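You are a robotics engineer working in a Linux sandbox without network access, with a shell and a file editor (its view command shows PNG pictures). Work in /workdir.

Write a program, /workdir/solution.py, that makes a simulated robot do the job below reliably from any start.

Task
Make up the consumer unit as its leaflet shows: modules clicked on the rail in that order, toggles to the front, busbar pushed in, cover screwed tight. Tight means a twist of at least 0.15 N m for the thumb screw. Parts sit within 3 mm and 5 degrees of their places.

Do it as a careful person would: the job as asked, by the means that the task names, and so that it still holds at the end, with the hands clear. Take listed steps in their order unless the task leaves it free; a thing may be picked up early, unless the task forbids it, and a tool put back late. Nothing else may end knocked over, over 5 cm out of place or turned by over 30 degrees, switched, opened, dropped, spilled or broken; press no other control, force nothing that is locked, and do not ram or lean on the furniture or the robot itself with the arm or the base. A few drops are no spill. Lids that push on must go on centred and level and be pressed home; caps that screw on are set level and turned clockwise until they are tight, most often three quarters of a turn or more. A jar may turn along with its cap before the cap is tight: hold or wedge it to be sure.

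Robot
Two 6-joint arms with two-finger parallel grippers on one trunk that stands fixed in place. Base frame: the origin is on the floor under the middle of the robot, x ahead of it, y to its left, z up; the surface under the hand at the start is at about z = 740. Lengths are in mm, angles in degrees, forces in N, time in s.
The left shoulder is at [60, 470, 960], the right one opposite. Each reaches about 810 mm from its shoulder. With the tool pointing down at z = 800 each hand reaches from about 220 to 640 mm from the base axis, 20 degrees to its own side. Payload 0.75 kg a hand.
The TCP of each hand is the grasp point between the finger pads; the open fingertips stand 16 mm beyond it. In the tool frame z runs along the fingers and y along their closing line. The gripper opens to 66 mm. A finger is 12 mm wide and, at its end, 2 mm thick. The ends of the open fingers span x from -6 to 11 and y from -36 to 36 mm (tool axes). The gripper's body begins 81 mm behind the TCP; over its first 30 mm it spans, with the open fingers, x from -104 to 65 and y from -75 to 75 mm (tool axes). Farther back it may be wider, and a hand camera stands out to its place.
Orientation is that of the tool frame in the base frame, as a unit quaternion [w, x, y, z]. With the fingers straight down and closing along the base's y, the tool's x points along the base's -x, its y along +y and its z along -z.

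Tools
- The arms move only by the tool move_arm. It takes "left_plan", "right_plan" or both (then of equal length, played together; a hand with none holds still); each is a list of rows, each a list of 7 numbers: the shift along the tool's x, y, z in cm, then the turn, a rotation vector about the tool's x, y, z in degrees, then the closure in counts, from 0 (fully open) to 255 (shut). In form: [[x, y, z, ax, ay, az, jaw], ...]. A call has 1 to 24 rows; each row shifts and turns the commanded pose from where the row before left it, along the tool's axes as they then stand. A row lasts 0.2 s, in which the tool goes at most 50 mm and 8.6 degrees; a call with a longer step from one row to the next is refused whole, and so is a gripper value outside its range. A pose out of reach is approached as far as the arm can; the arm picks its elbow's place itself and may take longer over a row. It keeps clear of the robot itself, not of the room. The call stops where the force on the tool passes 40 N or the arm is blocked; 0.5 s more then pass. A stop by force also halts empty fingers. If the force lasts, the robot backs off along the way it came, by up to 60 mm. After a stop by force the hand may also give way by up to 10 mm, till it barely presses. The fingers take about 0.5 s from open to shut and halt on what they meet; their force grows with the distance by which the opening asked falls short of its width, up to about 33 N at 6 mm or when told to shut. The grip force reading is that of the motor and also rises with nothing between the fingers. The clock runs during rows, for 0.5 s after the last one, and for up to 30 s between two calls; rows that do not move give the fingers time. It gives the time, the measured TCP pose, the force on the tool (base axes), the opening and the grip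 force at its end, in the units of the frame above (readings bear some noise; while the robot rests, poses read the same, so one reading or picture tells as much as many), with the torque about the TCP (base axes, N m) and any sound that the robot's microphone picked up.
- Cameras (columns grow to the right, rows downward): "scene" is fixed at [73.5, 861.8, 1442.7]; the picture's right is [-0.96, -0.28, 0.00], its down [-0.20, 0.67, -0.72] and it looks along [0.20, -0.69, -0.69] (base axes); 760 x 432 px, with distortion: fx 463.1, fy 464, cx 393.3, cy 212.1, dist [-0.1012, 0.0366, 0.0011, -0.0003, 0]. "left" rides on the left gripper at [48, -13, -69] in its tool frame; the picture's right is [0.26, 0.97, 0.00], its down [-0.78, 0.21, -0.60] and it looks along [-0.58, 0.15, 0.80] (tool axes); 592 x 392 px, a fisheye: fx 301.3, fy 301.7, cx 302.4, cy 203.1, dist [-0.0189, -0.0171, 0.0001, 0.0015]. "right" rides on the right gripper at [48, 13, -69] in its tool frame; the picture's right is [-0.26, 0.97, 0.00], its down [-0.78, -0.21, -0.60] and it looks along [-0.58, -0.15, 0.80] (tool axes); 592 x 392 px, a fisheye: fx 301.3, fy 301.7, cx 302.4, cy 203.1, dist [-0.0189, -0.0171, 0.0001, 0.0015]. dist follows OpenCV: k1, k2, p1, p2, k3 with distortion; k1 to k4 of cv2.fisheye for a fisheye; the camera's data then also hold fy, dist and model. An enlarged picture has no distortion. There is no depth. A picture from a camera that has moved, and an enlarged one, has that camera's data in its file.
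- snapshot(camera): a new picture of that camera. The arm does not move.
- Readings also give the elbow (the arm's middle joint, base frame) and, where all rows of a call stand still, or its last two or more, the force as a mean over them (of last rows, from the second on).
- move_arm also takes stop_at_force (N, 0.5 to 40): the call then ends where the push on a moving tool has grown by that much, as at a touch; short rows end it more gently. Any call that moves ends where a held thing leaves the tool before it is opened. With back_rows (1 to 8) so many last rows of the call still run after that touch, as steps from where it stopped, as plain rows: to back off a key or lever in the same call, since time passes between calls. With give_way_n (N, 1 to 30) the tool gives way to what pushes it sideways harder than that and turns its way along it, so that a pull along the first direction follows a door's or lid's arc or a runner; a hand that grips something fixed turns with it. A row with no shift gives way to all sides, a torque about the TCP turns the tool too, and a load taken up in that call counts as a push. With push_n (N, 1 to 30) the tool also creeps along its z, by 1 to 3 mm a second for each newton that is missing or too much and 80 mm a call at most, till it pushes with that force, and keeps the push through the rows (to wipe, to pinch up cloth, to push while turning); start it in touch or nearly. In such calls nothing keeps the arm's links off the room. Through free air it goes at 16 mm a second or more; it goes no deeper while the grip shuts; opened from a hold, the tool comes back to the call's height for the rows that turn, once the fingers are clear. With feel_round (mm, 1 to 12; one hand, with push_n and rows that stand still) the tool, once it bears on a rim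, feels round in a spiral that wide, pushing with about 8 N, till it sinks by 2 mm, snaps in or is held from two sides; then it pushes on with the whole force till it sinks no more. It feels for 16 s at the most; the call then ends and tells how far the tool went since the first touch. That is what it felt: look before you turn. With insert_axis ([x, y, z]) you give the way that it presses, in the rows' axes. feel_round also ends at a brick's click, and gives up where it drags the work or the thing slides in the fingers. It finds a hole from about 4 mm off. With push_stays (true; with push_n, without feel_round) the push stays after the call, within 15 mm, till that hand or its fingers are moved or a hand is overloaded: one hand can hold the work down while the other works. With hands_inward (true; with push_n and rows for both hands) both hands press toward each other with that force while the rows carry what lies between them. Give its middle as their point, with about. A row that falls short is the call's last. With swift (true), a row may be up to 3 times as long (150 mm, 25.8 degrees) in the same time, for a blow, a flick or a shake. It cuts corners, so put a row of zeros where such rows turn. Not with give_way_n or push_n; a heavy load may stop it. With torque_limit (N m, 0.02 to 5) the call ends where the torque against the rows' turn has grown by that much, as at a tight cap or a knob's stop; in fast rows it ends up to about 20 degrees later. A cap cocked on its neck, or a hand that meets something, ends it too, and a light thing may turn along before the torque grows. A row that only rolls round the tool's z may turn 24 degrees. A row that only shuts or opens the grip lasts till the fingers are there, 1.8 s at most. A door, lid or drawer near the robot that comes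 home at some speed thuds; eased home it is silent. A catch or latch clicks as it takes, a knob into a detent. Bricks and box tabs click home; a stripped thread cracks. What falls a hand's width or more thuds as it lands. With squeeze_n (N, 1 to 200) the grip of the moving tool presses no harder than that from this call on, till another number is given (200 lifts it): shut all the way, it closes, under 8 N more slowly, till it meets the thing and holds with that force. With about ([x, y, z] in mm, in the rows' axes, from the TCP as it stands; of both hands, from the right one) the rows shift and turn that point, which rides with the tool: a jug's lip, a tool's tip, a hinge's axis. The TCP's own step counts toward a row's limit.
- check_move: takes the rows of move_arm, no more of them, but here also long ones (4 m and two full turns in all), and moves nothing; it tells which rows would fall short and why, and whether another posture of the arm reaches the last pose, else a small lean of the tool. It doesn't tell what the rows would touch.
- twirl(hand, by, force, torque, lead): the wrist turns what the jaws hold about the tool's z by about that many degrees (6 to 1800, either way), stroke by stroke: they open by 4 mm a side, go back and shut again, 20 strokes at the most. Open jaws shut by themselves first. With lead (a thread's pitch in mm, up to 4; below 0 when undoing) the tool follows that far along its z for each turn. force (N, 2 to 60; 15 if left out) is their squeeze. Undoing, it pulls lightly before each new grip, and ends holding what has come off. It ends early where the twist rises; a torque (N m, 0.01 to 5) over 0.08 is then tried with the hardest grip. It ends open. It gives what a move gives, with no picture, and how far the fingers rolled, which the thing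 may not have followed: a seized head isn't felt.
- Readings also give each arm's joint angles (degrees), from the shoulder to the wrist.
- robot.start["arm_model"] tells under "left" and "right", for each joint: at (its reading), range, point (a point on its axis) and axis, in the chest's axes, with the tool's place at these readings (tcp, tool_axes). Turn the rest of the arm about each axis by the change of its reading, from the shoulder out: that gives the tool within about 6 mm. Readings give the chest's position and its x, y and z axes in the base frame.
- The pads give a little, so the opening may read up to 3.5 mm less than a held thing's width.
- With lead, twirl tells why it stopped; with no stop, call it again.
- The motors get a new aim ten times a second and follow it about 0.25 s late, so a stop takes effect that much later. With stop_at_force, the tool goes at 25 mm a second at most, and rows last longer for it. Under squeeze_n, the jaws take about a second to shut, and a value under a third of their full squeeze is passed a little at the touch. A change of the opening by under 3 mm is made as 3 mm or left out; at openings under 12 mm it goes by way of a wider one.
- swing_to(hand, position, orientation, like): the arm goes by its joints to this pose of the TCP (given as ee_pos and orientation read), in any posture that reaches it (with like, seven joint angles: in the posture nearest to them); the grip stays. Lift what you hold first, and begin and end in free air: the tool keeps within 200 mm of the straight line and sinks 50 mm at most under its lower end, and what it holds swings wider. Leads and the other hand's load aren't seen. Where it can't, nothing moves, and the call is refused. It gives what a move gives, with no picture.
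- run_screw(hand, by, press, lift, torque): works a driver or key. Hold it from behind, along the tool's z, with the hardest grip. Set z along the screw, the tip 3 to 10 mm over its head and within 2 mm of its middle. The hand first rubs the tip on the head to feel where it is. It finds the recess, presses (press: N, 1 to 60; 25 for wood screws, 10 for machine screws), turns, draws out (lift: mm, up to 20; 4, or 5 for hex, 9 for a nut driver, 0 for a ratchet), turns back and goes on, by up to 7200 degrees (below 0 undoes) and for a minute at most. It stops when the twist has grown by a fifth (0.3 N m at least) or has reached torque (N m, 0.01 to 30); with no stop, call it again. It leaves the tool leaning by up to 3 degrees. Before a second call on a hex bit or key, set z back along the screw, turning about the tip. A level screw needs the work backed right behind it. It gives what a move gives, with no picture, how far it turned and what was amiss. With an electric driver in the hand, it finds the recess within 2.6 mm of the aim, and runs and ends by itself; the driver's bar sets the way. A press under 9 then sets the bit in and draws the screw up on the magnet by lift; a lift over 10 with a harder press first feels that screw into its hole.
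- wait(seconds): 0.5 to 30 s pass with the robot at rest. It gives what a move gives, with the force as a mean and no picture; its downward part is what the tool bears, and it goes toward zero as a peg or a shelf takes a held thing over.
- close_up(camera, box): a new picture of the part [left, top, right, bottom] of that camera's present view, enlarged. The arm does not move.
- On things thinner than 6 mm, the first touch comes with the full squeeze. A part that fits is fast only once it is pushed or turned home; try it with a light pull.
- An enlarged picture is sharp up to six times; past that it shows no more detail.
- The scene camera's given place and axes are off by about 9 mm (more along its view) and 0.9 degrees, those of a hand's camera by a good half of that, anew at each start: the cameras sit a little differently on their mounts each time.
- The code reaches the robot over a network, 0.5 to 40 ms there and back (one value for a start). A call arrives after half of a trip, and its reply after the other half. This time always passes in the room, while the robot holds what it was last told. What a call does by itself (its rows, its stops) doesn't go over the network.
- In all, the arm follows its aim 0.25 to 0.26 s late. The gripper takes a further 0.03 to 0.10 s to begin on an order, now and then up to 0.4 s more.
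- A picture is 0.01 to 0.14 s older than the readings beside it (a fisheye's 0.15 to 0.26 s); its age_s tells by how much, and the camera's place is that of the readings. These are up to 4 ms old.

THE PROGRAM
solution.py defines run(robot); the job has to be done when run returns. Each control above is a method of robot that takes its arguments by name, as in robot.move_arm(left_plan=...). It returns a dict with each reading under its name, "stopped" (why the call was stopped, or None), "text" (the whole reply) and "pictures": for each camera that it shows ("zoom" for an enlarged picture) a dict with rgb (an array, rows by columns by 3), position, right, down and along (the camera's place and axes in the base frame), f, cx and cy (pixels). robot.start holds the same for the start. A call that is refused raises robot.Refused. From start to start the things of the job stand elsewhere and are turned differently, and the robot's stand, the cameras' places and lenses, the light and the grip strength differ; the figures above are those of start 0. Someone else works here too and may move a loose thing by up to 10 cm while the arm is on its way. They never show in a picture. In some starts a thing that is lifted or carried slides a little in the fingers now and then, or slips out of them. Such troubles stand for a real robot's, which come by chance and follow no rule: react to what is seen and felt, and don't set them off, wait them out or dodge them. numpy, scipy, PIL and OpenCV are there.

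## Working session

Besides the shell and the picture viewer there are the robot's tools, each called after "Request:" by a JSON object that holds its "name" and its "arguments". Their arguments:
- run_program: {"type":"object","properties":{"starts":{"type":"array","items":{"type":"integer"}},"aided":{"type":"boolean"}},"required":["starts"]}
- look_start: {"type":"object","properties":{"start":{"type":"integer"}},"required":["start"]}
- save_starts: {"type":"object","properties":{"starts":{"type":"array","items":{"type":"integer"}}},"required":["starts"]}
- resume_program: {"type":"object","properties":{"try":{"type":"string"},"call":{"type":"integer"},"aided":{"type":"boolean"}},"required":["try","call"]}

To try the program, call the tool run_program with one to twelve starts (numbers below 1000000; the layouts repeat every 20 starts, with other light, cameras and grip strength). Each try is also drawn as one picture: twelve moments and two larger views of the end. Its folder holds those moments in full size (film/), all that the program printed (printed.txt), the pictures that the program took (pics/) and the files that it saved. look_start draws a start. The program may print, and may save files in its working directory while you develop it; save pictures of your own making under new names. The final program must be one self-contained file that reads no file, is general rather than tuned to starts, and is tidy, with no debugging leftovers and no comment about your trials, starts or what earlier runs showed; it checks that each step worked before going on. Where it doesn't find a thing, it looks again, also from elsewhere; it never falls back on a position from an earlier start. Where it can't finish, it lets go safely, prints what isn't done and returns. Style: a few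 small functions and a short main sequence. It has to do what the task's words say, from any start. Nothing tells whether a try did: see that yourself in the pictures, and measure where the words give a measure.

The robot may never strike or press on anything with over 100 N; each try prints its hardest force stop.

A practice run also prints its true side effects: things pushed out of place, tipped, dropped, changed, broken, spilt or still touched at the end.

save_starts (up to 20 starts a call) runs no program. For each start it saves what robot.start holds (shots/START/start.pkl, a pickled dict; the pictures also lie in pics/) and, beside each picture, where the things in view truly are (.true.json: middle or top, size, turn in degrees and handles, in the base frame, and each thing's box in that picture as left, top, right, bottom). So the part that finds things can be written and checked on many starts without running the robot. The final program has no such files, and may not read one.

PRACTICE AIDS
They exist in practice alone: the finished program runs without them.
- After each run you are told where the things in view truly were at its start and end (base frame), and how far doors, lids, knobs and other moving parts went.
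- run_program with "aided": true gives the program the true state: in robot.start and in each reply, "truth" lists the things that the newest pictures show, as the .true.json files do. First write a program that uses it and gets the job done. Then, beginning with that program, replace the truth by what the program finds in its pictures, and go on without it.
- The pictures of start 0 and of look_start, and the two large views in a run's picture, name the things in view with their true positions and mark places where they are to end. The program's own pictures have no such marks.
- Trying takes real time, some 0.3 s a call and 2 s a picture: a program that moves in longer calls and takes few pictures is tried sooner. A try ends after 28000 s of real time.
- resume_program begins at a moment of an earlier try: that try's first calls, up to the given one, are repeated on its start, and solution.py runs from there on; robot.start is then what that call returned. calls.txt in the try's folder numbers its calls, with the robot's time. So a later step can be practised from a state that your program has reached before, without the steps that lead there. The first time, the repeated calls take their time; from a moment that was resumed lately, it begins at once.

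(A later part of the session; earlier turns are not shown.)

```bash
cd /workdir; for s in 21 22 26 29 30 31; do echo "== $s"; awk '/^STEP/{if($3=="click"){printf "\n%s: ", $5; on=1}else on=0} on&&/^ (bear 3 \[ ?-|press|bear 3 \[ ?0\.)/{print "    " $0}' runs/037_start$s/dev.log | cut -c1-140 | sed 's/  */ /g'; done | head -230
```

```text
== 21

red: bear 3 [-0.5 2.2 2. ] [-1.82 1.25 1.05 -0.49 0.15 -0.05] [1.4, -1.5, 12.3] 131.7
 bear 3 [-1.5 -8. 2. ] [-2.37 -0.16 0.91 0.72 -0.08 0.03] [22.3, -6.1, -8.7] 133.8
 bear 3 [-0.5 0. 2. ] [-2.53 -0.91 0.27 -0.08 0.19 0. ] [-11.2, 3.5, 4.5] 135.2
 press 8 [-2.54 -1.04 -0.14 -0.19 0.07 0.27] [-0.1, -2.0, 17.9] 
 press 12 [-2.91 -0.36 -0.73 -0.19 0.21 0.35] [-4.9, 0.6, 18.2] snap

black: bear 3 [-1.5 2.2 2. ] [-1.15 3.38 4.52 0.17 -0.28 -0.01] [-0.5, -2.5, 18.8] 279.6
 bear 3 [-2.5 -8. 2. ] [-1.56 0.12 2.87 1. -0.69 0.09] [20.6, -9.1, -5.8] 282.0
 bear 3 [-1.5 0. 2. ] [-1.85 -0.51 -0.06 -0. -0.2 0.09] [-9.4, 2.9, 2.4] 282.9
 press 8 [-1.9 -0.38 -0.35 -0.09 -0.13 0.18] [-1.9, -2.2, 14.8] 
 press 12 [-1.94 -0.47 -0.55 -0.12 -0.12 0.18] [-2.5, -2.7, 20.4] 
 press 16 [-1.95 -0.47 -1.72 -0.16 -0.1 0.19] [-3.2, -3.1, 23.5] snap

blue: bear 3 [-1.5 2.2 2. ] [-1.28 0.61 0.27 -0.25 -0.12 -0.01] [2.0, -3.2, 6.8] 354.3
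 bear 3 [-2.5 -8. 2. ] [-1.29 -0.75 0.59 0.71 -0.57 0. ] [22.6, -11.4, -9.0] 356.4
 bear 3 [-1.5 0. 2. ] [-1.92 -1.1 -0.24 0.13 -0.13 0. ] [-10.0, 3.7, 4.1] 357.7
 press 8 [-1.98 -0.92 -0.54 0.05 -0.05 -0.03] [-4.9, -0.5, 15.6] 
 press 12 [-1.71 -1.13 -1.44 -0.1 -0.18 -0.07] [-0.2, -4.0, 19.7] snap

yellow: bear 3 [-1.5 2.2 2. ] [-1.6 0.76 0.3 -0.61 -0.12 -0.16] [-0.4, -2.9, 11.1] 434.7
 bear 3 [-2.5 -8. 2. ] [-2.08 -0.68 -0.05 0.69 -0.39 -0.07] [21.8, -11.9, -9.2] 436.8
 bear 3 [-1.5 0. 2. ] [-2.14 -1.06 -0.45 0.06 -0.14 -0.15] [-9.7, 3.3, 2.4] 438.1
 press 8 [-2.22 -0.85 -1.23 -0.18 -0.06 -0.15] [-11.5, 4.8, 15.2] 
 press 12 [-2.14 -0.6 -1.79 -0.15 -0.07 -0.15] [2.3, -5.4, 26.3] snap

blue: bear 3 [-1.5 2.2 2. ] [-1.82 0.84 0.27 -0.24 -0.17 -0.15] [-1.5, -1.9, 8.3] 477.0
 bear 3 [-2.5 -8. 2. ] [-1.85 -0.15 -0.26 0.41 -0.6 -0.09] [20.0, -13.4, -6.2] 479.1
 bear 3 [-1.5 0. 2. ] [-1.99 -0.57 -0.43 -0.23 -0.21 -0.1 ] [-10.7, 4.6, 3.4] 480.4
 press 8 [-2.26 -0.63 -0.82 -0.25 -0.14 -0.12] [0.2, -2.9, 17.3] 
 press 12 [-2.26 -0.62 -1.84 -0.28 -0.12 -0.11] [-3.1, -2.0, 19.8] snap

green: bear 3 [-1.5 2.2 2. ] [-1.7 0.63 0.51 -0.4 0.47 0.05] [-1.5, 0.2, 8.7] 544.2
 bear 3 [-2.5 -8. 2. ] [-1.85 -0.48 0.2 0.61 -0.07 -0.1 ] [20.3, -12.0, -7.3] 546.3
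 bear 3 [-1.5 0. 2. ] [-2.49 -0.64 -0.25 0.19 0.36 -0.1 ] [-9.9, 4.8, 2.1] 547.6
 press 8 [-2.47 -0.61 -0.55 0.16 0.38 0.02] [1.7, -3.9, 15.5] 
 press 12 [-1.32 -0.17 -1.23 0.14 0.01 -0.01] [4.3, -6.9, 20.6] snap

yellow: bear 3 [-1.5 2.2 2. ] [-1.87 0.24 0.06 -0.58 0.1 -0.05] [1.9, -2.8, 8.8] 582.7
 bear 3 [-2.5 -8. 2. ] [-2.32 -0.46 0.02 0.64 -0.4 0.03] [22.1, -14.7, -7.5] 584.9
 bear 3 [-1.5 0. 2. ] [-2.68 -0.86 -0.61 -0.01 0.13 0.04] [-8.5, 6.4, 2.7] 586.2
 press 8 [-2.76 -0.97 -0.89 -0.05 0.15 0.04] [0.3, -3.1, 14.3] 
 press 12 [-2.42 -0.8 -1.73 -0.06 0.07 -0.04] [-2.4, -1.0, 16.2] snap

green: bear 3 [-1.5 2.2 2. ] [-1.49 0.89 0.45 -0.3 -0.01 0.17] [0.5, -2.3, 10.3] 623.3
 bear 3 [-2.5 -8. 2. ] [-2.05 -0.34 -0.07 0.48 -0.29 0.02] [20.8, -15.3, -7.8] 625.4
 bear 3 [-1.5 0. 2. ] [-1.92 -0.7 -0.2 -0.07 -0.13 0.2 ] [-6.6, 5.0, 5.4] 626.7
 press 8 [-2.08 -0.62 -0.49 -0.15 -0.06 0.2 ] [-6.6, 2.8, 14.5] 
 press 12 [-2.28 -0.86 -1.19 -0.23 0.01 0.2 ] [-2.0, -2.1, 19.2] snap

blank: bear 3 [-1.5 2.2 2. ] [-1.17 0.62 2.79 -0.27 -0.18 0.1 ] [-2.9, -1.6, 13.4] 708.9
 bear 3 [-2.5 -8. 2. ] [-2.47 -1.85 2.76 0.3 -0.36 0.17] [15.2, -12.2, -2.4] pop 711.0
 bear 3 [-1.5 0. 2. ] [-2.25 -1.41 2.34 -0.13 0.07 0.14] [-11.6, 8.6, 9.7] popsnap 712.3
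== 22

red: bear 3 [-0.5 2.2 2. ] [-0.98 2.15 5.39 -0.02 -0. -0.35] [1.5, 0.2, 16.1] 167.6
 bear 3 [-1.5 -8. 2. ] [-2.21 -1.89 3.9 0.58 -0.14 -0.04] [14.2, -5.9, -3.6] 169.9
 bear 3 [-0.5 0. 2. ] [-1.82 -1.44 0.72 0.04 0.19 -0.27] [-10.1, 6.2, 0.6] 171.2
 press 8 [-1.95 -1.18 0.52 -0.05 0.26 -0.26] [-2.4, 0.6, 10.0] 
 press 12 [-1.95 -1.02 0.12 -0.08 0.29 -0.12] [1.3, -2.6, 18.8] 
 press 16 [-1.78 -1.01 -0.39 -0.13 0.21 -0.27] [-2.7, -2.2, 21.3] snap

black: bear 3 [-1.5 2.2 2. ] [-1.85 0.4 1.2 -0.35 0.18 -0.25] [0.0, -4.3, 7.8] 246.4
 bear 3 [-2.5 -8. 2. ] [-2.35 -0.46 1.46 0.85 -0.33 -0.23] [19.7, -13.7, -9.0] 248.6
 bear 3 [-1.5 0. 2. ] [-2.47 -1.05 0.84 0.24 -0.25 -0.3 ] [-7.1, 3.1, -1.0] 249.5
 press 8 [-2.47 -0.79 0.03 0.07 -0.1 -0.45] [-5.1, 1.1, 10.4] 
 press 12 [-2.5 -0.53 -0.17 0.06 -0.1 -0.45] [-1.7, -2.6, 20.1] 
 press 16 [-2.29 -0.92 -1.06 -0.09 -0.09 -0.37] [-5.2, -1.8, 18.6] snap

blue: bear 3 [-1.5 2.2 2. ] [-2.61 -1.08 0.31 -0.89 0.41 -0.32] [1.4, -5.0, 8.4] 330.9
 bear 3 [-2.5 -8. 2. ] [-2.33 -0.93 0.68 0.38 -0.16 -0.39] [19.8, -15.4, -9.1] 333.0
 bear 3 [-1.5 0. 2. ] [-2.41 -1.13 0.59 -0.32 0.17 -0.06] [-8.2, 5.5, 4.0] 334.3
 press 8 [-2.48 -1.11 0.39 -0.34 0.18 -0.05] [0.2, -4.0, 13.6] 
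 press 12 [-2.64 -1.28 -0.89 -0.41 0.25 0.13] [-4.7, -0.6, 15.6] snap

yellow: bear 3 [-1.5 2.2 2. ] [-1.61 2.17 5.37 0.26 -0.09 0.01] [0.7, -2.2, 14.9] 418.4
 bear 3 [-2.5 -8. 2. ] [-1.36 -2.27 3.85 0.9 -0.5 0.04] [16.0, -12.5, -2.2] 420.7
 bear 3 [-1.5 0. 2. ] [-1.54 -1.29 0.18 0.13 -0.26 -0.03] [-9.0, 6.2, 3.6] 422.1
 press 8 [-1.62 -1.16 -0.04 -0. -0.08 -0.28] [-1.8, -2.9, 14.8] 
 press 12 [-1.81 -1.34 -0.83 -0.07 -0. -0.28] [-1.0, -0.9, 15.2] snap

blue: bear 3 [-1.5 2.2 2. ] [-1.9 0.71 0.78 -0.31 0.23 0.04] [1.3, -0.9, 9.3] 503.7
 bear 3 [-2.5 -8. 2. ] [-2.64 -0.55 -0.12 0.55 0.03 -0.11] [19.3, -15.9, -8.1] 505.9
 bear 3 [-1.5 0. 2. ] [-2.4 -0.36 -0.17 -0.15 0.35 0.14] [-3.1, 0.6, 7.4] 507.2
 press 8 [-1.71 0.23 -0.6 -0.1 0.14 0.15] [-0.7, -2.8, 17.1] snap

green: bear 3 [-1.5 2.2 2. ] [-1.12 -0.16 0.84 -0.53 0.22 -0.13] [-2.7, 0.8, 10.5] 588.9
 bear 3 [-2.5 -8. 2. ] [-1.55 -1.26 0.33 0.44 -0.36 0.11] [18.4, -17.4, -6.5] 591.0
 bear 3 [-1.5 0. 2. ] [-1.89 -1.53 0.17 0.04 0.09 -0.1 ] [-8.9, 8.0, 3.7] 592.3
 press 8 [-2.2 -1.4 -0.04 -0.04 0.18 -0.05] [-3.6, -0.4, 10.7] 
 press 12 [-1.31 -0.61 -0.34 0.12 -0. -0.01] [1.7, -6.2, 20.3] snap

yellow: bear 3 [-1.5 2.2 2. ] [-1.68 0.37 0.64 -0.14 0.42 -0.29] [3.7, -8.2, 9.8] 631.1
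 bear 3 [-2.5 -8. 2. ] [-1.86 -0.68 0.57 0.83 -0.31 -0.06] [19.1, -18.0, -7.2] 633.2
 bear 3 [-1.5 0. 2. ] [-1.9 -1.34 -0.13 0.14 0. -0.13] [-7.9, 7.8, 2.8] 634.6
 press 8 [-1.89 -1.14 -0.23 0.14 0. -0.13] [-5.0, 4.5, 9.5] 
 press 12 [-2.03 -1.07 -0.38 0.13 0.02 -0.12] [-1.1, -2.3, 16.5] 
 press 16 [-1.97 -0.97 -1.12 0.09 0.06 -0.12] [-6.5, 1.6, 18.6] snap

green: bear 3 [-1.5 2.2 2. ] [-2.14 0.48 1.1 -0.17 0.18 0.01] [0.1, -2.4, 8.2] 724.6
 bear 3 [-2.5 -8. 2. ] [-2.44 -0.75 1.92 0.78 -0.41 0.03] [18.3, -18.3, -6.4] pop 726.7
 bear 3 [-1.5 0. 2. ] [-2.19 -1.03 0.23 0.17 -0.18 -0.03] [-8.8, 8.1, 2.6] popsnap 728.0

blank: bear 3 [-1.5 2.2 2. ] [-1.93 0.85 3.73 0.02 0.32 0.45] [0.0, -0.4, 11.1] 809.1
 bear 3 [-2.5 -8. 2. ] [-2.49 -3.95 3.21 0.33 0.21 0.14] [11.0, -11.5, -1.9] 811.2
 bear 3 [-1.5 0. 2. ] [-1.93 -3.66 3.63 0.12 0.35 0.08] [-12.2, 12.5, 8.0] 813.0
 press 8 [-1.9 -3.44 3.73 0.04 0.43 -0.08] [-6.5, 5.3, 12.7] 
 press 12 [-1.79 -3.51 3.64 -0.12 0.43 -0.08] [-1.9, -2.7, 19.2] 
 press 16 [-1.74 -3.47 3.54 -0.12 0.44 -0.08] [-6.9, 1.7, 21.7] 
 press 20 [-1.72 -3.44 3.44 -0.12 0.44 -0.08] [-10.3, 7.1, 25.3] 
 press 24 [-1.69 -3.31 3.44 -0.12 0.43 -0.08] [-8.7, 6.4, 32.7] 
 bear 3 [-2.8 2.2 2. ] [-1.28 2.46 4.12 0.18 -0.26 0.32] [-1.2, -2.5, 10.1] 836.2
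 bear 3 [-3.8 -8. 2. ] [-1.89 -0.54 3.61 0.65 -0.7 0.34] [11.7, -14.8, -0.9] 838.5
 bear 3 [-2.8 0. 2. ] [-1.95 -0.17 2.53 -0.04 -0.23 0.28] [-11.7, 11.0, 9.5] 839.9
 press 8 [-1.95 -0.17 2.42 -0.18 -0.03 0.28] [-5.6, 3.0, 14.6] 
 press 12 [-1.08 0.57 -0.66 -0.06 -0.18 0.27] [0.4, -5.7, 16.9] snap
== 26

red: bear 3 [-0.5 2.2 2. ] [-1.17 3.42 5.19 -0.13 -0.31 0.07] [3.8, -1.5, 19.3] 259.1
 bear 3 [-1.5 -8. 2. ] [-1.7 0.32 2.35 0.52 -0.6 0.04] [17.2, -13.2, -4.7] 261.7
 bear 3 [-0.5 0. 2. ] [-2.28 0.23 0.73 0.27 -0.16 0.13] [-7.5, 8.2, 0.9] 262.6
 press 8 [-2.1 0.01 0.43 -0.01 -0.1 0.06] [-2.6, -0.2, 12.1] 
 press 12 [-2.26 0.05 0.26 -0.03 -0.08 0.06] [0.8, -1.4, 16.7] 
 press 16 [-2.32 -0.03 -0.87 -0.08 -0.04 0.06] [0.1, -4.3, 20.6] snap

black: bear 3 [-1.5 2.2 2. ] [-1.94 0.8 0.94 -0.27 0.21 -0.14] [0.0, -2.8, 7.9] 329.0
 bear 3 [-2.5 -8. 2. ] [-2.24 -0.26 0.29 0.51 -0.26 0.08] [16.2, -15.6, -7.1] 331.1
 bear 3 [-1.5 0. 2. ] [-2.65 -0.57 0.33 0.2 0.12 0.03] [-9.7, 10.5, 3.4] 332.5
 press 8 [-2.61 -0.75 0.17 0.03 0.01 -0.22] [-4.9, 5.9, 10.4] 
 press 12 [-3.04 -0.28 -0.18 0.13 0.14 0.01] [-5.9, 4.9, 16.7] 
 press 16 [-2.93 -0.47 -1.27 0.06 0.15 -0.19] [-0.6, -1.7, 21.0] snap

blue: bear 3 [-1.5 2.2 2. ] [-2.12 1.42 3.47 -0.12 -0.14 -0.23] [-0.7, -3.4, 10.6] 419.2
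 bear 3 [-2.5 -8. 2. ] [-2.36 -0.19 0.55 0.59 -0.83 -0.19] [17.3, -18.0, -4.7] 421.4
 bear 3 [-1.5 0. 2. ] [-2.79 -0.67 -0.24 -0.16 0.08 -0.4 ] [-8.9, 9.9, 4.1] 422.7
 press 8 [-2.51 -0.14 -1.07 -0.11 0.01 -0.17] [-0.9, -2.6, 15.5] snap

yellow: bear 3 [-1.5 2.2 2. ] [-2.6 1.13 0.55 -0.1 -0.07 -0.14] [0.8, -3.9, 8.1] 540.8
 bear 3 [-2.5 -8. 2. ] [-2.96 0.21 0.14 0.32 -0.25 -0.02] [19.3, -22.0, -9.4] 543.0
 bear 3 [-1.5 0. 2. ] [-3.17 0.06 0.11 0.16 -0.03 -0.06] [-8.4, 9.3, 1.4] 544.3
 press 8 [-3.2 0.04 -0.08 0.1 0.06 -0.2 ] [-1.6, 1.9, 9.8] 
 press 12 [-3.24 -0.1 -0.33 -0. 0.03 -0.23] [-3.9, 3.0, 16.5] 
 press 16 [-2.73 0.27 -1.21 0.06 -0.06 -0.23] [0.5, -5.5, 22.4] snap

blue: bear 3 [-1.5 2.2 2. ] [-1.36 0.74 0.52 -0.07 -0.11 0.09] [-0.4, -1.5, 8.7] 580.9
 bear 3 [-2.5 -8. 2. ] [-1.88 -0.47 -0.22 0.59 -0.38 0.09] [19.4, -19.7, -6.5] 583.1
 bear 3 [-1.5 0. 2. ] [-2.13 -0.37 -0.03 0.14 0.03 -0.03] [-8.0, 9.8, 2.1] 584.4
 press 8 [-2.45 -0.16 -0.35 0.12 0.06 0.03] [-1.1, 0.9, 15.3] 
 press 12 [-1.65 -0.19 -1.31 0.09 -0.08 -0.04] [1.0, -3.5, 18.2] snap

green: bear 3 [-1.5 2.2 2. ] [-1.37 0.41 1.28 -0.17 0.01 -0.1 ] [1.0, -5.4, 4.9] 659.0
 bear 3 [-2.5 -8. 2. ] [-1.76 -0.57 0.57 0.55 -0.5 0.08] [18.1, -24.0, -9.3] 661.1
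 bear 3 [-1.5 0. 2. ] [-2.36 -1.01 0.2 -0.05 0.07 -0.12] [-6.9, 9.1, 0.2] 662.5
 press 8 [-2.48 -1.06 -0.08 -0.17 0.04 0.02] [3.4, -6.2, 13.6] 
 press 12 [-2.6 -0.98 -0.21 -0.18 0.06 0.04] [-3.8, 2.2, 16.5] 
 press 16 [-2.33 -0.52 -1.07 -0.09 0.02 0.08] [1.3, -4.8, 19.6] snap

yellow: bear 3 [-1.5 2.2 2. ] [-3.26 -0.25 -0.23 -0.58 0.74 -0.05] [4.1, -10.7, 13.8] 700.1
 bear 3 [-2.5 -8. 2. ] [-2.89 -0.69 0.02 0.42 0.18 0.21] [17.2, -23.5, -5.8] pop 702.3
 bear 3 [-1.5 0. 2. ] [-2.7 -0.59 -0.06 -0.27 0.51 0.19] [-8.4, 10.2, 2.8] popsnap 703.6

green: bear 3 [-1.5 2.2 2. ] [-2.23 0.66 0.6 -0.28 0.05 -0.15] [-0.8, -3.2, 8.5] 779.8
 bear 3 [-2.5 -8. 2. ] [-2.84 -0.08 -0.24 0.54 -0.09 0.09] [16.2, -22.3, -4.0] 782.0
 bear 3 [-1.5 0. 2. ] [-2.81 -0.16 -0.09 0.01 0.4 -0.43] [-8.7, 14.0, 3.7] 783.3
 press 8 [-2.19 0.41 -0.27 -0.16 0.07 -0.11] [-1.9, -0.2, 16.2] 
 press 12 [-1.47 0.84 -0.55 -0.07 -0.08 -0.11] [5.4, -12.5, 22.0] snap

blank: bear 3 [-1.5 2.2 2. ] [-3.02 1.41 3.07 -0.19 0.33 0.34] [-2.7, -0.9, 14.6] 868.1
 bear 3 [-2.5 -8. 2. ] [-2.84 -0.47 3.04 0.4 0.03 0.39] [12.8, -18.9, -2.3] pop 870.3
 bear 3 [-1.5 0. 2. ] [-2.78 -0.67 2.5 -0.04 0.43 0.2 ] [-12.3, 17.0, 8.2] popsnap 871.2
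== 29

red: bear 3 [-0.5 2.2 2. ] [-0.52 -0.19 1.06 -0.19 -0.29 -0.18] [-0.2, 0.4, 9.9] 240.6
 bear 3 [-1.5 -8. 2. ] [-0.74 -1.93 1.2 1.08 -0.42 -0.06] [21.8, -4.9, -7.4] 242.8
 bear 3 [-0.5 0. 2. ] [-0.48 -1.86 0.33 0.18 -0.15 -0.16] [-11.4, 3.6, 6.2] 244.1
 press 8 [-0.49 -1.89 0.15 0.17 -0.14 -0.26] [-5.7, 1.1, 14.5] 
 press 12 [ 0.03 -1.19 0.08 -0.03 -0.33 -0.17] [-4.3, -0.2, 19.4] 
 press 16 [-0.39 -1.54 -0.81 -0.16 -0.3 -0.12] [-2.0, -2.2, 23.0] snap

black: bear 3 [-1.5 2.2 2. ] [-2.1 -0.3 1.35 -0.36 0.05 -0.12] [1.1, -2.1, 7.0] 309.5
 bear 3 [-2.5 -8. 2. ] [-2.62 -1.54 1.36 0.53 -0.31 -0.03] [23.6, -10.4, -10.0] 311.6
 bear 3 [-1.5 0. 2. ] [-2.83 -1.84 0.54 -0.06 -0.05 -0.04] [-9.5, 4.3, 1.8] 313.0
 press 8 [-2.8 -1.64 0.34 -0.39 0.1 -0.03] [-5.2, -0.6, 12.2] 
 press 12 [-2.63 -1.22 -0.3 -0.32 0.07 -0.02] [4.5, -4.4, 20.4] snap

blue: bear 3 [-1.5 2.2 2. ] [-2.07 -0.59 0.71 -0.4 0.24 -0.06] [1.6, -3.7, 11.9] 390.9
 bear 3 [-2.5 -8. 2. ] [-2.2 -1.89 0.18 0.66 -0.27 -0.11] [20.9, -11.4, -7.2] 392.8
 bear 3 [-1.5 0. 2. ] [-2.17 -2.14 0.23 -0.38 -0.13 -0.05] [-10.7, 1.9, 6.1] 394.3
 press 8 [-2.25 -2. -1.07 -0.45 -0.06 0.15] [-1.4, -2.7, 19.0] snap

yellow: bear 3 [-1.5 2.2 2. ] [-2.17 -0.74 0.56 -0.63 0.11 0.19] [-0.3, -4.3, 9.4] 474.9
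 bear 3 [-2.5 -8. 2. ] [-2.75 -2.13 0.6 0.43 -0.41 -0.07] [19.7, -12.4, -8.3] pop 477.1
 bear 3 [-1.5 0. 2. ] [-2.72 -2.12 -0.09 -0.32 0.01 -0.11] [-10.8, 3.6, 4.2] popsnap 478.4

blue: bear 3 [-1.5 2.2 2. ] [-1.49 -0.59 0.86 -0.61 0.05 -0.13] [2.1, -3.1, 11.1] 514.2
 bear 3 [-2.5 -8. 2. ] [-2.15 -2.04 -0.03 0.36 -0.38 -0.17] [21.3, -11.7, -7.3] 516.3
 bear 3 [-1.5 0. 2. ] [-2.07 -2.02 0.29 -0.15 -0.04 -0.21] [-10.9, 5.9, 3.6] 517.7
 press 8 [-2.18 -1.76 0.09 -0.32 0.12 -0.22] [-5.3, 1.1, 12.3] 
 press 12 [-1.72 -1.79 -0.74 -0.39 -0.03 -0.04] [-7.5, 0.1, 16.5] snap

green: bear 3 [-1.5 2.2 2. ] [-1.29 -0.77 1.82 -0.67 0.03 -0.11] [1.1, -3.5, 3.9] 584.9
 bear 3 [-2.5 -8. 2. ] [-1.47 -1.71 1.09 0.55 -0.63 -0.2 ] [22.6, -15.1, -7.2] 587.0
 bear 3 [-1.5 0. 2. ] [-1.89 -1.95 -0.16 -0.29 0.02 -0.25] [-10.7, 6.6, 3.3] 588.3
 press 8 [-1.17 -0.8 -0.52 -0.03 -0.14 -0.37] [4.0, -6.6, 14.5] snap

yellow: bear 3 [-1.5 2.2 2. ] [-1.39 -0.21 3.58 -0.2 0.07 -0.17] [0.5, -4.0, 11.3] 625.3
 bear 3 [-2.5 -8. 2. ] [-2.92 -1.35 2.3 1. -0.25 0.11] [19.8, -14.3, -6.3] pop 627.4
 bear 3 [-1.5 0. 2. ] [-2.07 -1.77 0.02 -0.1 -0.03 -0.15] [-10.7, 5.5, 0.9] popsnap 628.8

green: bear 3 [-1.5 2.2 2. ] [-1.43 -0.7 0.33 -0.37 -0.08 0.06] [4.8, -7.8, 14.7] 706.2
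 bear 3 [-2.5 -8. 2. ] [-1.32 -1.46 -1.64 0.77 -0.64 0.04] [27.0, -18.4, -10.2] snap 708.2
 bear 3 [-1.5 0. 2. ] [-1.88 -2.01 -1.79 0.17 -0.07 -0.01] [-11.2, 7.1, 2.9] snap 709.9

blank: bear 3 [-1.5 2.2 2. ] [-1.41 1.44 3.89 -0.19 -0.19 0.11] [3.5, -5.1, 14.5] 799.8
 bear 3 [-2.5 -8. 2. ] [-2.22 -6.03 2.26 0.06 -0.46 0.32] [10.5, -10.1, -2.7] 801.9
 bear 3 [-1.5 0. 2. ] [-1.41 -2.81 1.69 -0.27 0.04 0.32] [-11.4, 7.9, 7.3] 803.9
 press 8 [-1.71 -2.52 1.63 -0.37 -0.06 0.28] [-1.1, -3.0, 15.4] 
 press 12 [-2.08 -2.25 -0.07 -0.46 0.01 0.29] [-0.7, -5.1, 18.5] 
 press 16 [-1.53 -1.58 -2.26 -0.37 -0.06 0.29] [0.0, -5.4, 22.1] snap
== 30

red: bear 3 [-0.5 2.2 2. ] [-0.82 0.09 0.78 -0.22 0.2 -0.12] [1.4, -1.2, 9.9] 282.9
 bear 3 [-1.5 -8. 2. ] [-0.99 -1.49 1. 0.4 -0.25 -0.09] [19.4, -13.1, -7.5] 285.0
 bear 3 [-0.5 0. 2. ] [-1.26 -1.57 0.44 -0.07 -0.19 -0.17] [-7.5, 7.1, 0.6] 286.4
 press 8 [-1.4 -1.49 0.08 -0.24 -0.04 -0.17] [-4.5, 3.0, 11.0] 
 press 12 [-1.46 -1.51 -0.21 -0.33 0.04 -0.1 ] [-2.5, -0.5, 17.3] 
 press 16 [-1.1 -1.12 -0.95 -0.26 -0.02 -0.06] [0.3, -2.5, 22.7] snap

black: bear 3 [-1.5 2.2 2. ] [-0.92 -0.12 1.1 -0.16 0.13 0.01] [-1.1, -1.4, 8.4] 444.3
```

```bash
cd /workdir; grep -h "heard" runs/037_start*/calls.log | sed "s/.*'heard': //" | sort | uniq -c; grep -n "pop" runs/037_start26/calls.log | cut -c1-330; grep -l "pop" runs/0[0-3][0-6]_start*/calls.log | head; grep -n "pop" runs/037_start26/calls.txt | head -3 | cut -c1-600
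```

```text
     15 'pop'}
     89 'snap'}
299:376 702.3 move_arm {'left_plan': 8} [309.4, 63.8, 832.1] F [17.2, -23.5, -5.8] M [0.11, -0.01, 0.0] w 44.1 32.8 {'heard': 'pop'}
370:461 870.3 move_arm {'left_plan': 8} [308.6, 30.9, 834.9] F [12.8, -18.9, -2.3] M [-0.03, 0.01, -0.03] w 43.8 33.5 {'heard': 'pop'}
runs/035_start22/calls.log
```

```bash
cd /workdir; grep -H "'pop'" runs/037_start*/calls.log runs/035_start22/calls.log | cut -c1-200; for s in 23 30 31 33 34 38; do echo "== $s"; grep -B1 -A1 " pop " runs/037_start$s/dev.log | cut -c1-140 | sed 's/  */ /g'; done; n=$(grep -n "'pop'" runs/035_start22/calls.log | head -1 | cut -d: -f1); sed -n "$((n-8)),$((n+6))p" runs/035_start22/calls.log | cut -c1-260
```

```text
runs/037_start21/calls.log:386 711.0 move_arm {'left_plan': 8} [371.5, 186.6, 830.4] F [15.2, -12.2, -2.4] M [0.05, -0.12, 0.0] w 44.0 24.2 {'heard': 'pop'}
runs/037_start22/calls.log:368 726.7 move_arm {'left_plan': 8} [350.7, 111.0, 830.2] F [18.3, -18.3, -6.4] M [0.06, -0.15, 0.03] w 44.3 25.8 {'heard': 'pop'}
runs/037_start26/calls.log:376 702.3 move_arm {'left_plan': 8} [309.4, 63.8, 832.1] F [17.2, -23.5, -5.8] M [0.11, -0.01, 0.0] w 44.1 32.8 {'heard': 'pop'}
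runs/037_start26/calls.log:461 870.3 move_arm {'left_plan': 8} [308.6, 30.9, 834.9] F [12.8, -18.9, -2.3] M [-0.03, 0.01, -0.03] w 43.8 33.5 {'heard': 'pop'}
runs/037_start29/calls.log:258 477.1 move_arm {'left_plan': 8} [411.8, 269.1, 828.4] F [19.7, -12.4, -8.3] M [-0.05, -0.07, 0.1] w 44.3 29.0 {'heard': 'pop'}
runs/037_start29/calls.log:343 627.4 move_arm {'left_plan': 8} [409.7, 215.8, 831.5] F [19.8, -14.3, -6.3] M [0.03, -0.03, 0.05] w 44.3 28.9 {'heard': 'pop'}
runs/037_start30/calls.log:230 446.4 move_arm {'left_plan': 8} [346.4, 179.2, 829.4] F [19.4, -17.2, -7.3] M [-0.14, -0.22, 0.07] w 44.6 32.6 {'heard': 'pop'}
runs/037_start30/calls.log:817 1517.9 move_arm {'left_plan': 7} [343.2, 46.6, 831.2] F [15.5, -22.2, -1.5] M [0.14, -0.05, 0.06] w 43.7 32.9 {'heard': 'pop'}
runs/037_start31/calls.log:321 596.9 move_arm {'left_plan': 8} [324.5, 130.1, 827.5] F [19.0, -19.6, -6.9] M [0.06, -0.16, -0.05] w 44.2 32.5 {'heard': 'pop'}
runs/037_start31/calls.log:408 763.0 move_arm {'left_plan': 8} [323.5, 97.7, 833.9] F [14.6, -18.1, -1.7] M [0.16, -0.03, 0.04] w 43.8 33.1 {'heard': 'pop'}
runs/037_start33/calls.log:367 672.1 move_arm {'left_plan': 8} [314.3, 184.9, 829.4] F [15.4, -16.4, -2.1] M [-0.09, -0.12, 0.1] w 43.7 33.2 {'heard': 'pop'}
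runs/037_start34/calls.log:323 625.4 move_arm {'left_plan': 7} [366.5, 142.9, 830.0] F [18.9, -16.4, -8.4] M [0.06, -0.14, -0.06] w 44.2 33.2 {'heard': 'pop'}
runs/037_start34/calls.log:428 827.8 move_arm {'left_plan': 7} [367.0, 90.1, 827.4] F [18.3, -18.9, -5.5] M [0.02, -0.08, 0.01] w 44.2 33.0 {'heard': 'pop'}
runs/037_start38/calls.log:129 243.4 move_arm {'left_plan': 8} [351.9, 180.5, 827.3] F [20.2, -16.6, -7.0] M [0.01, -0.04, 0.05] w 44.6 23.9 {'heard': 'pop'}
runs/037_start38/calls.log:260 546.5 move_arm {'left_plan': 8} [351.2, 137.4, 831.7] F [18.0, -17.6, -4.8] M [0.05, -0.05, 0.01] w 44.3 23.9 {'heard': 'pop'}
== 23
== 30
 bear 3 [-1.5 2.2 2. ] [-0.92 -0.12 1.1 -0.16 0.13 0.01] [-1.1, -1.4, 8.4] 444.3
 bear 3 [-2.5 -8. 2. ] [-1.29 -1.3 1.3 0.97 -0.27 0.37] [19.4, -17.2, -7.3] pop 446.4
 bear 3 [-1.5 0. 2. ] [-1.58 -2.08 0.24 0.09 0.01 0.2 ] [-8.6, 4.7, 3.5] popsnap 447.8
--
 bear 3 [-1.5 2.2 2. ] [-1.55 -0.73 1.95 -0.37 0.18 0.33] [3.8, -8.1, 11.8] 1516.0
 bear 3 [-2.5 -8. 2. ] [-1.83 -2.54 2.42 0.63 -0.28 0.13] [15.5, -22.2, -1.5] pop 1517.9
 bear 3 [-1.5 0. 2. ] [-2.2 -3.65 2.77 0.25 0.17 -0.24] [-12.6, 14.1, 8.2] popsnap 1519.2
== 31
 bear 3 [-1.5 2.2 2. ] [-1.99 0.69 0.6 -0. 0.12 -0.12] [2.1, -3.6, 7.3] 594.7
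 bear 3 [-2.5 -8. 2. ] [-3.33 -0.39 -0.07 0.98 -0.26 0.2 ] [19.0, -19.6, -6.9] pop 596.9
 bear 3 [-1.5 0. 2. ] [-2.61 -1.23 -0.14 0.25 -0.17 -0. ] [-8.8, 6.6, 2.1] popsnap 598.2
--
 bear 3 [-1.5 2.2 2. ] [-1.12 1.56 3.71 0. -0.22 0.21] [0.8, -5.5, 12.7] 760.8
 bear 3 [-2.5 -8. 2. ] [-3.62 -1.85 2.03 0.63 -0.63 0.09] [14.6, -18.1, -1.7] pop 763.0
 bear 3 [-1.5 0. 2. ] [-2.98 -1.33 1.8 0.19 -0.08 0.16] [-8.7, 10.1, 5.5] popsnap 764.3
== 33
 bear 3 [-1.5 2.2 2. ] [-1.5 -0.13 2.65 -0.47 0.08 0.18] [0.5, -3.8, 16.0] 669.9
 bear 3 [-2.5 -8. 2. ] [-2.2 -2.12 1.84 0.37 -0.48 0.17] [15.4, -16.4, -2.1] pop 672.1
 bear 3 [-1.5 0. 2. ] [-2.28 -2.25 1.89 0.03 -0.12 0.17] [-10.0, 6.7, 9.5] popsnap 673.4
== 34
 bear 3 [-1.5 2.2 2. ] [-2.19 -0.98 0.53 -0.58 0.26 -0.2 ] [-2.2, -1.5, 8.5] 623.5
 bear 3 [-2.5 -8. 2. ] [-2.81 -1.54 0.31 0.55 -0.36 0.09] [18.9, -16.4, -8.4] pop 625.4
 bear 3 [-1.5 0. 2. ] [-3.42 -1.84 -0.19 -0.13 0.15 0.32] [-9.0, 7.5, 3.0] pop 626.8
 press 8 [-3.21 -1.66 -0.58 -0.3 0.15 0.12] [-7.6, 5.0, 11.8] popsnap
--
 bear 3 [-1.5 2.2 2. ] [-1.71 -1.05 0.56 -0.5 0.11 0.03] [-1.7, -1.4, 8.1] 825.8
 bear 3 [-2.5 -8. 2. ] [-2.34 -1.8 -0.2 0.37 -0.42 -0.08] [18.3, -18.9, -5.5] pop 827.8
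 bear 3 [-1.5 0. 2. ] [-2.19 -2.05 -0.07 -0.31 0.09 -0.11] [-8.6, 8.5, 4.8] popsnap 829.1
== 38
 bear 3 [-1.5 2.2 2. ] [-0.87 0.77 0.9 -0.09 -0.17 -0.01] [2.6, -5.8, 8.8] 241.3
 bear 3 [-2.5 -8. 2. ] [-1.97 -0.44 0.2 0.59 -0.56 0.39] [20.2, -16.6, -7.0] pop 243.4
 bear 3 [-1.5 0. 2. ] [-2.06 -0.56 -0.01 0.08 -0.05 0.38] [-9.6, 7.9, 6.2] popsnap 244.8
--
 bear 3 [-1.5 2.2 2. ] [-1.04 1.13 0.38 -0.47 0.07 -0.02] [1.8, -4.4, 10.6] 544.3
 bear 3 [-2.5 -8. 2. ] [-2.73 -0.36 -0.4 0.17 -0.35 0.01] [18.0, -17.6, -4.8] pop 546.5
 bear 3 [-1.5 0. 2. ] [-2.9 -0.03 -0.35 -0.11 0.07 -0.01] [-10.8, 10.0, 6.0] pop 547.8
 press 8 [-1.93 -0.42 -1.76 -0.37 -0.02 -0.36] [-3.8, -1.7, 16.2] popsnapsed: invalid option -- '8'
Usage: sed [OPTION]... {script-only-if-no-other-script} [input-file]...

  -n, --quiet, --silent
                 suppress automatic printing of pattern space
      --debug
                 annotate program execution
  -e script, --expression=script
                 add the script to the commands to be executed
  -f script-file, --file=script-file
                 add the contents of script-file to the commands to be executed
  --follow-symlinks
                 follow symlinks when processing in place
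  -i[SUFFIX], --in-place[=SUFFIX]
                 edit files in place (makes backup if SUFFIX supplied)
  -l N, --line-length=N
                 specify the desired line-wrap length for the 'l' command
  --posix
                 disable all GNU extensions.
  -E, -r, --regexp-extended
                 use extended regular expressions in the script
                 (for portability use POSIX -E).
  -s, --separate
                 consider files as separate rather than as a single,
                 continuous long stream.
      --sandbox
                 operate in sandbox mode (disable e/r/w commands).
  -u, --unbuffered
                 load minimal amounts of data from the input files and flush
                 the output buffers more often
  -z, --null-data
                 separate lines by NUL characters
      --help     display this help and exit
      --version  output version information and exit

If no -e, --expression, -f, or --file option is given, then the first
non-option argument is taken as the sed script to interpret.  All
remaining arguments are names of input files; if no input files are
specified, then the standard input is read.

GNU sed home page: <https://www.gnu.org/software/sed/>.
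General help using GNU software: <https://www.gnu.org/gethelp/>.
```

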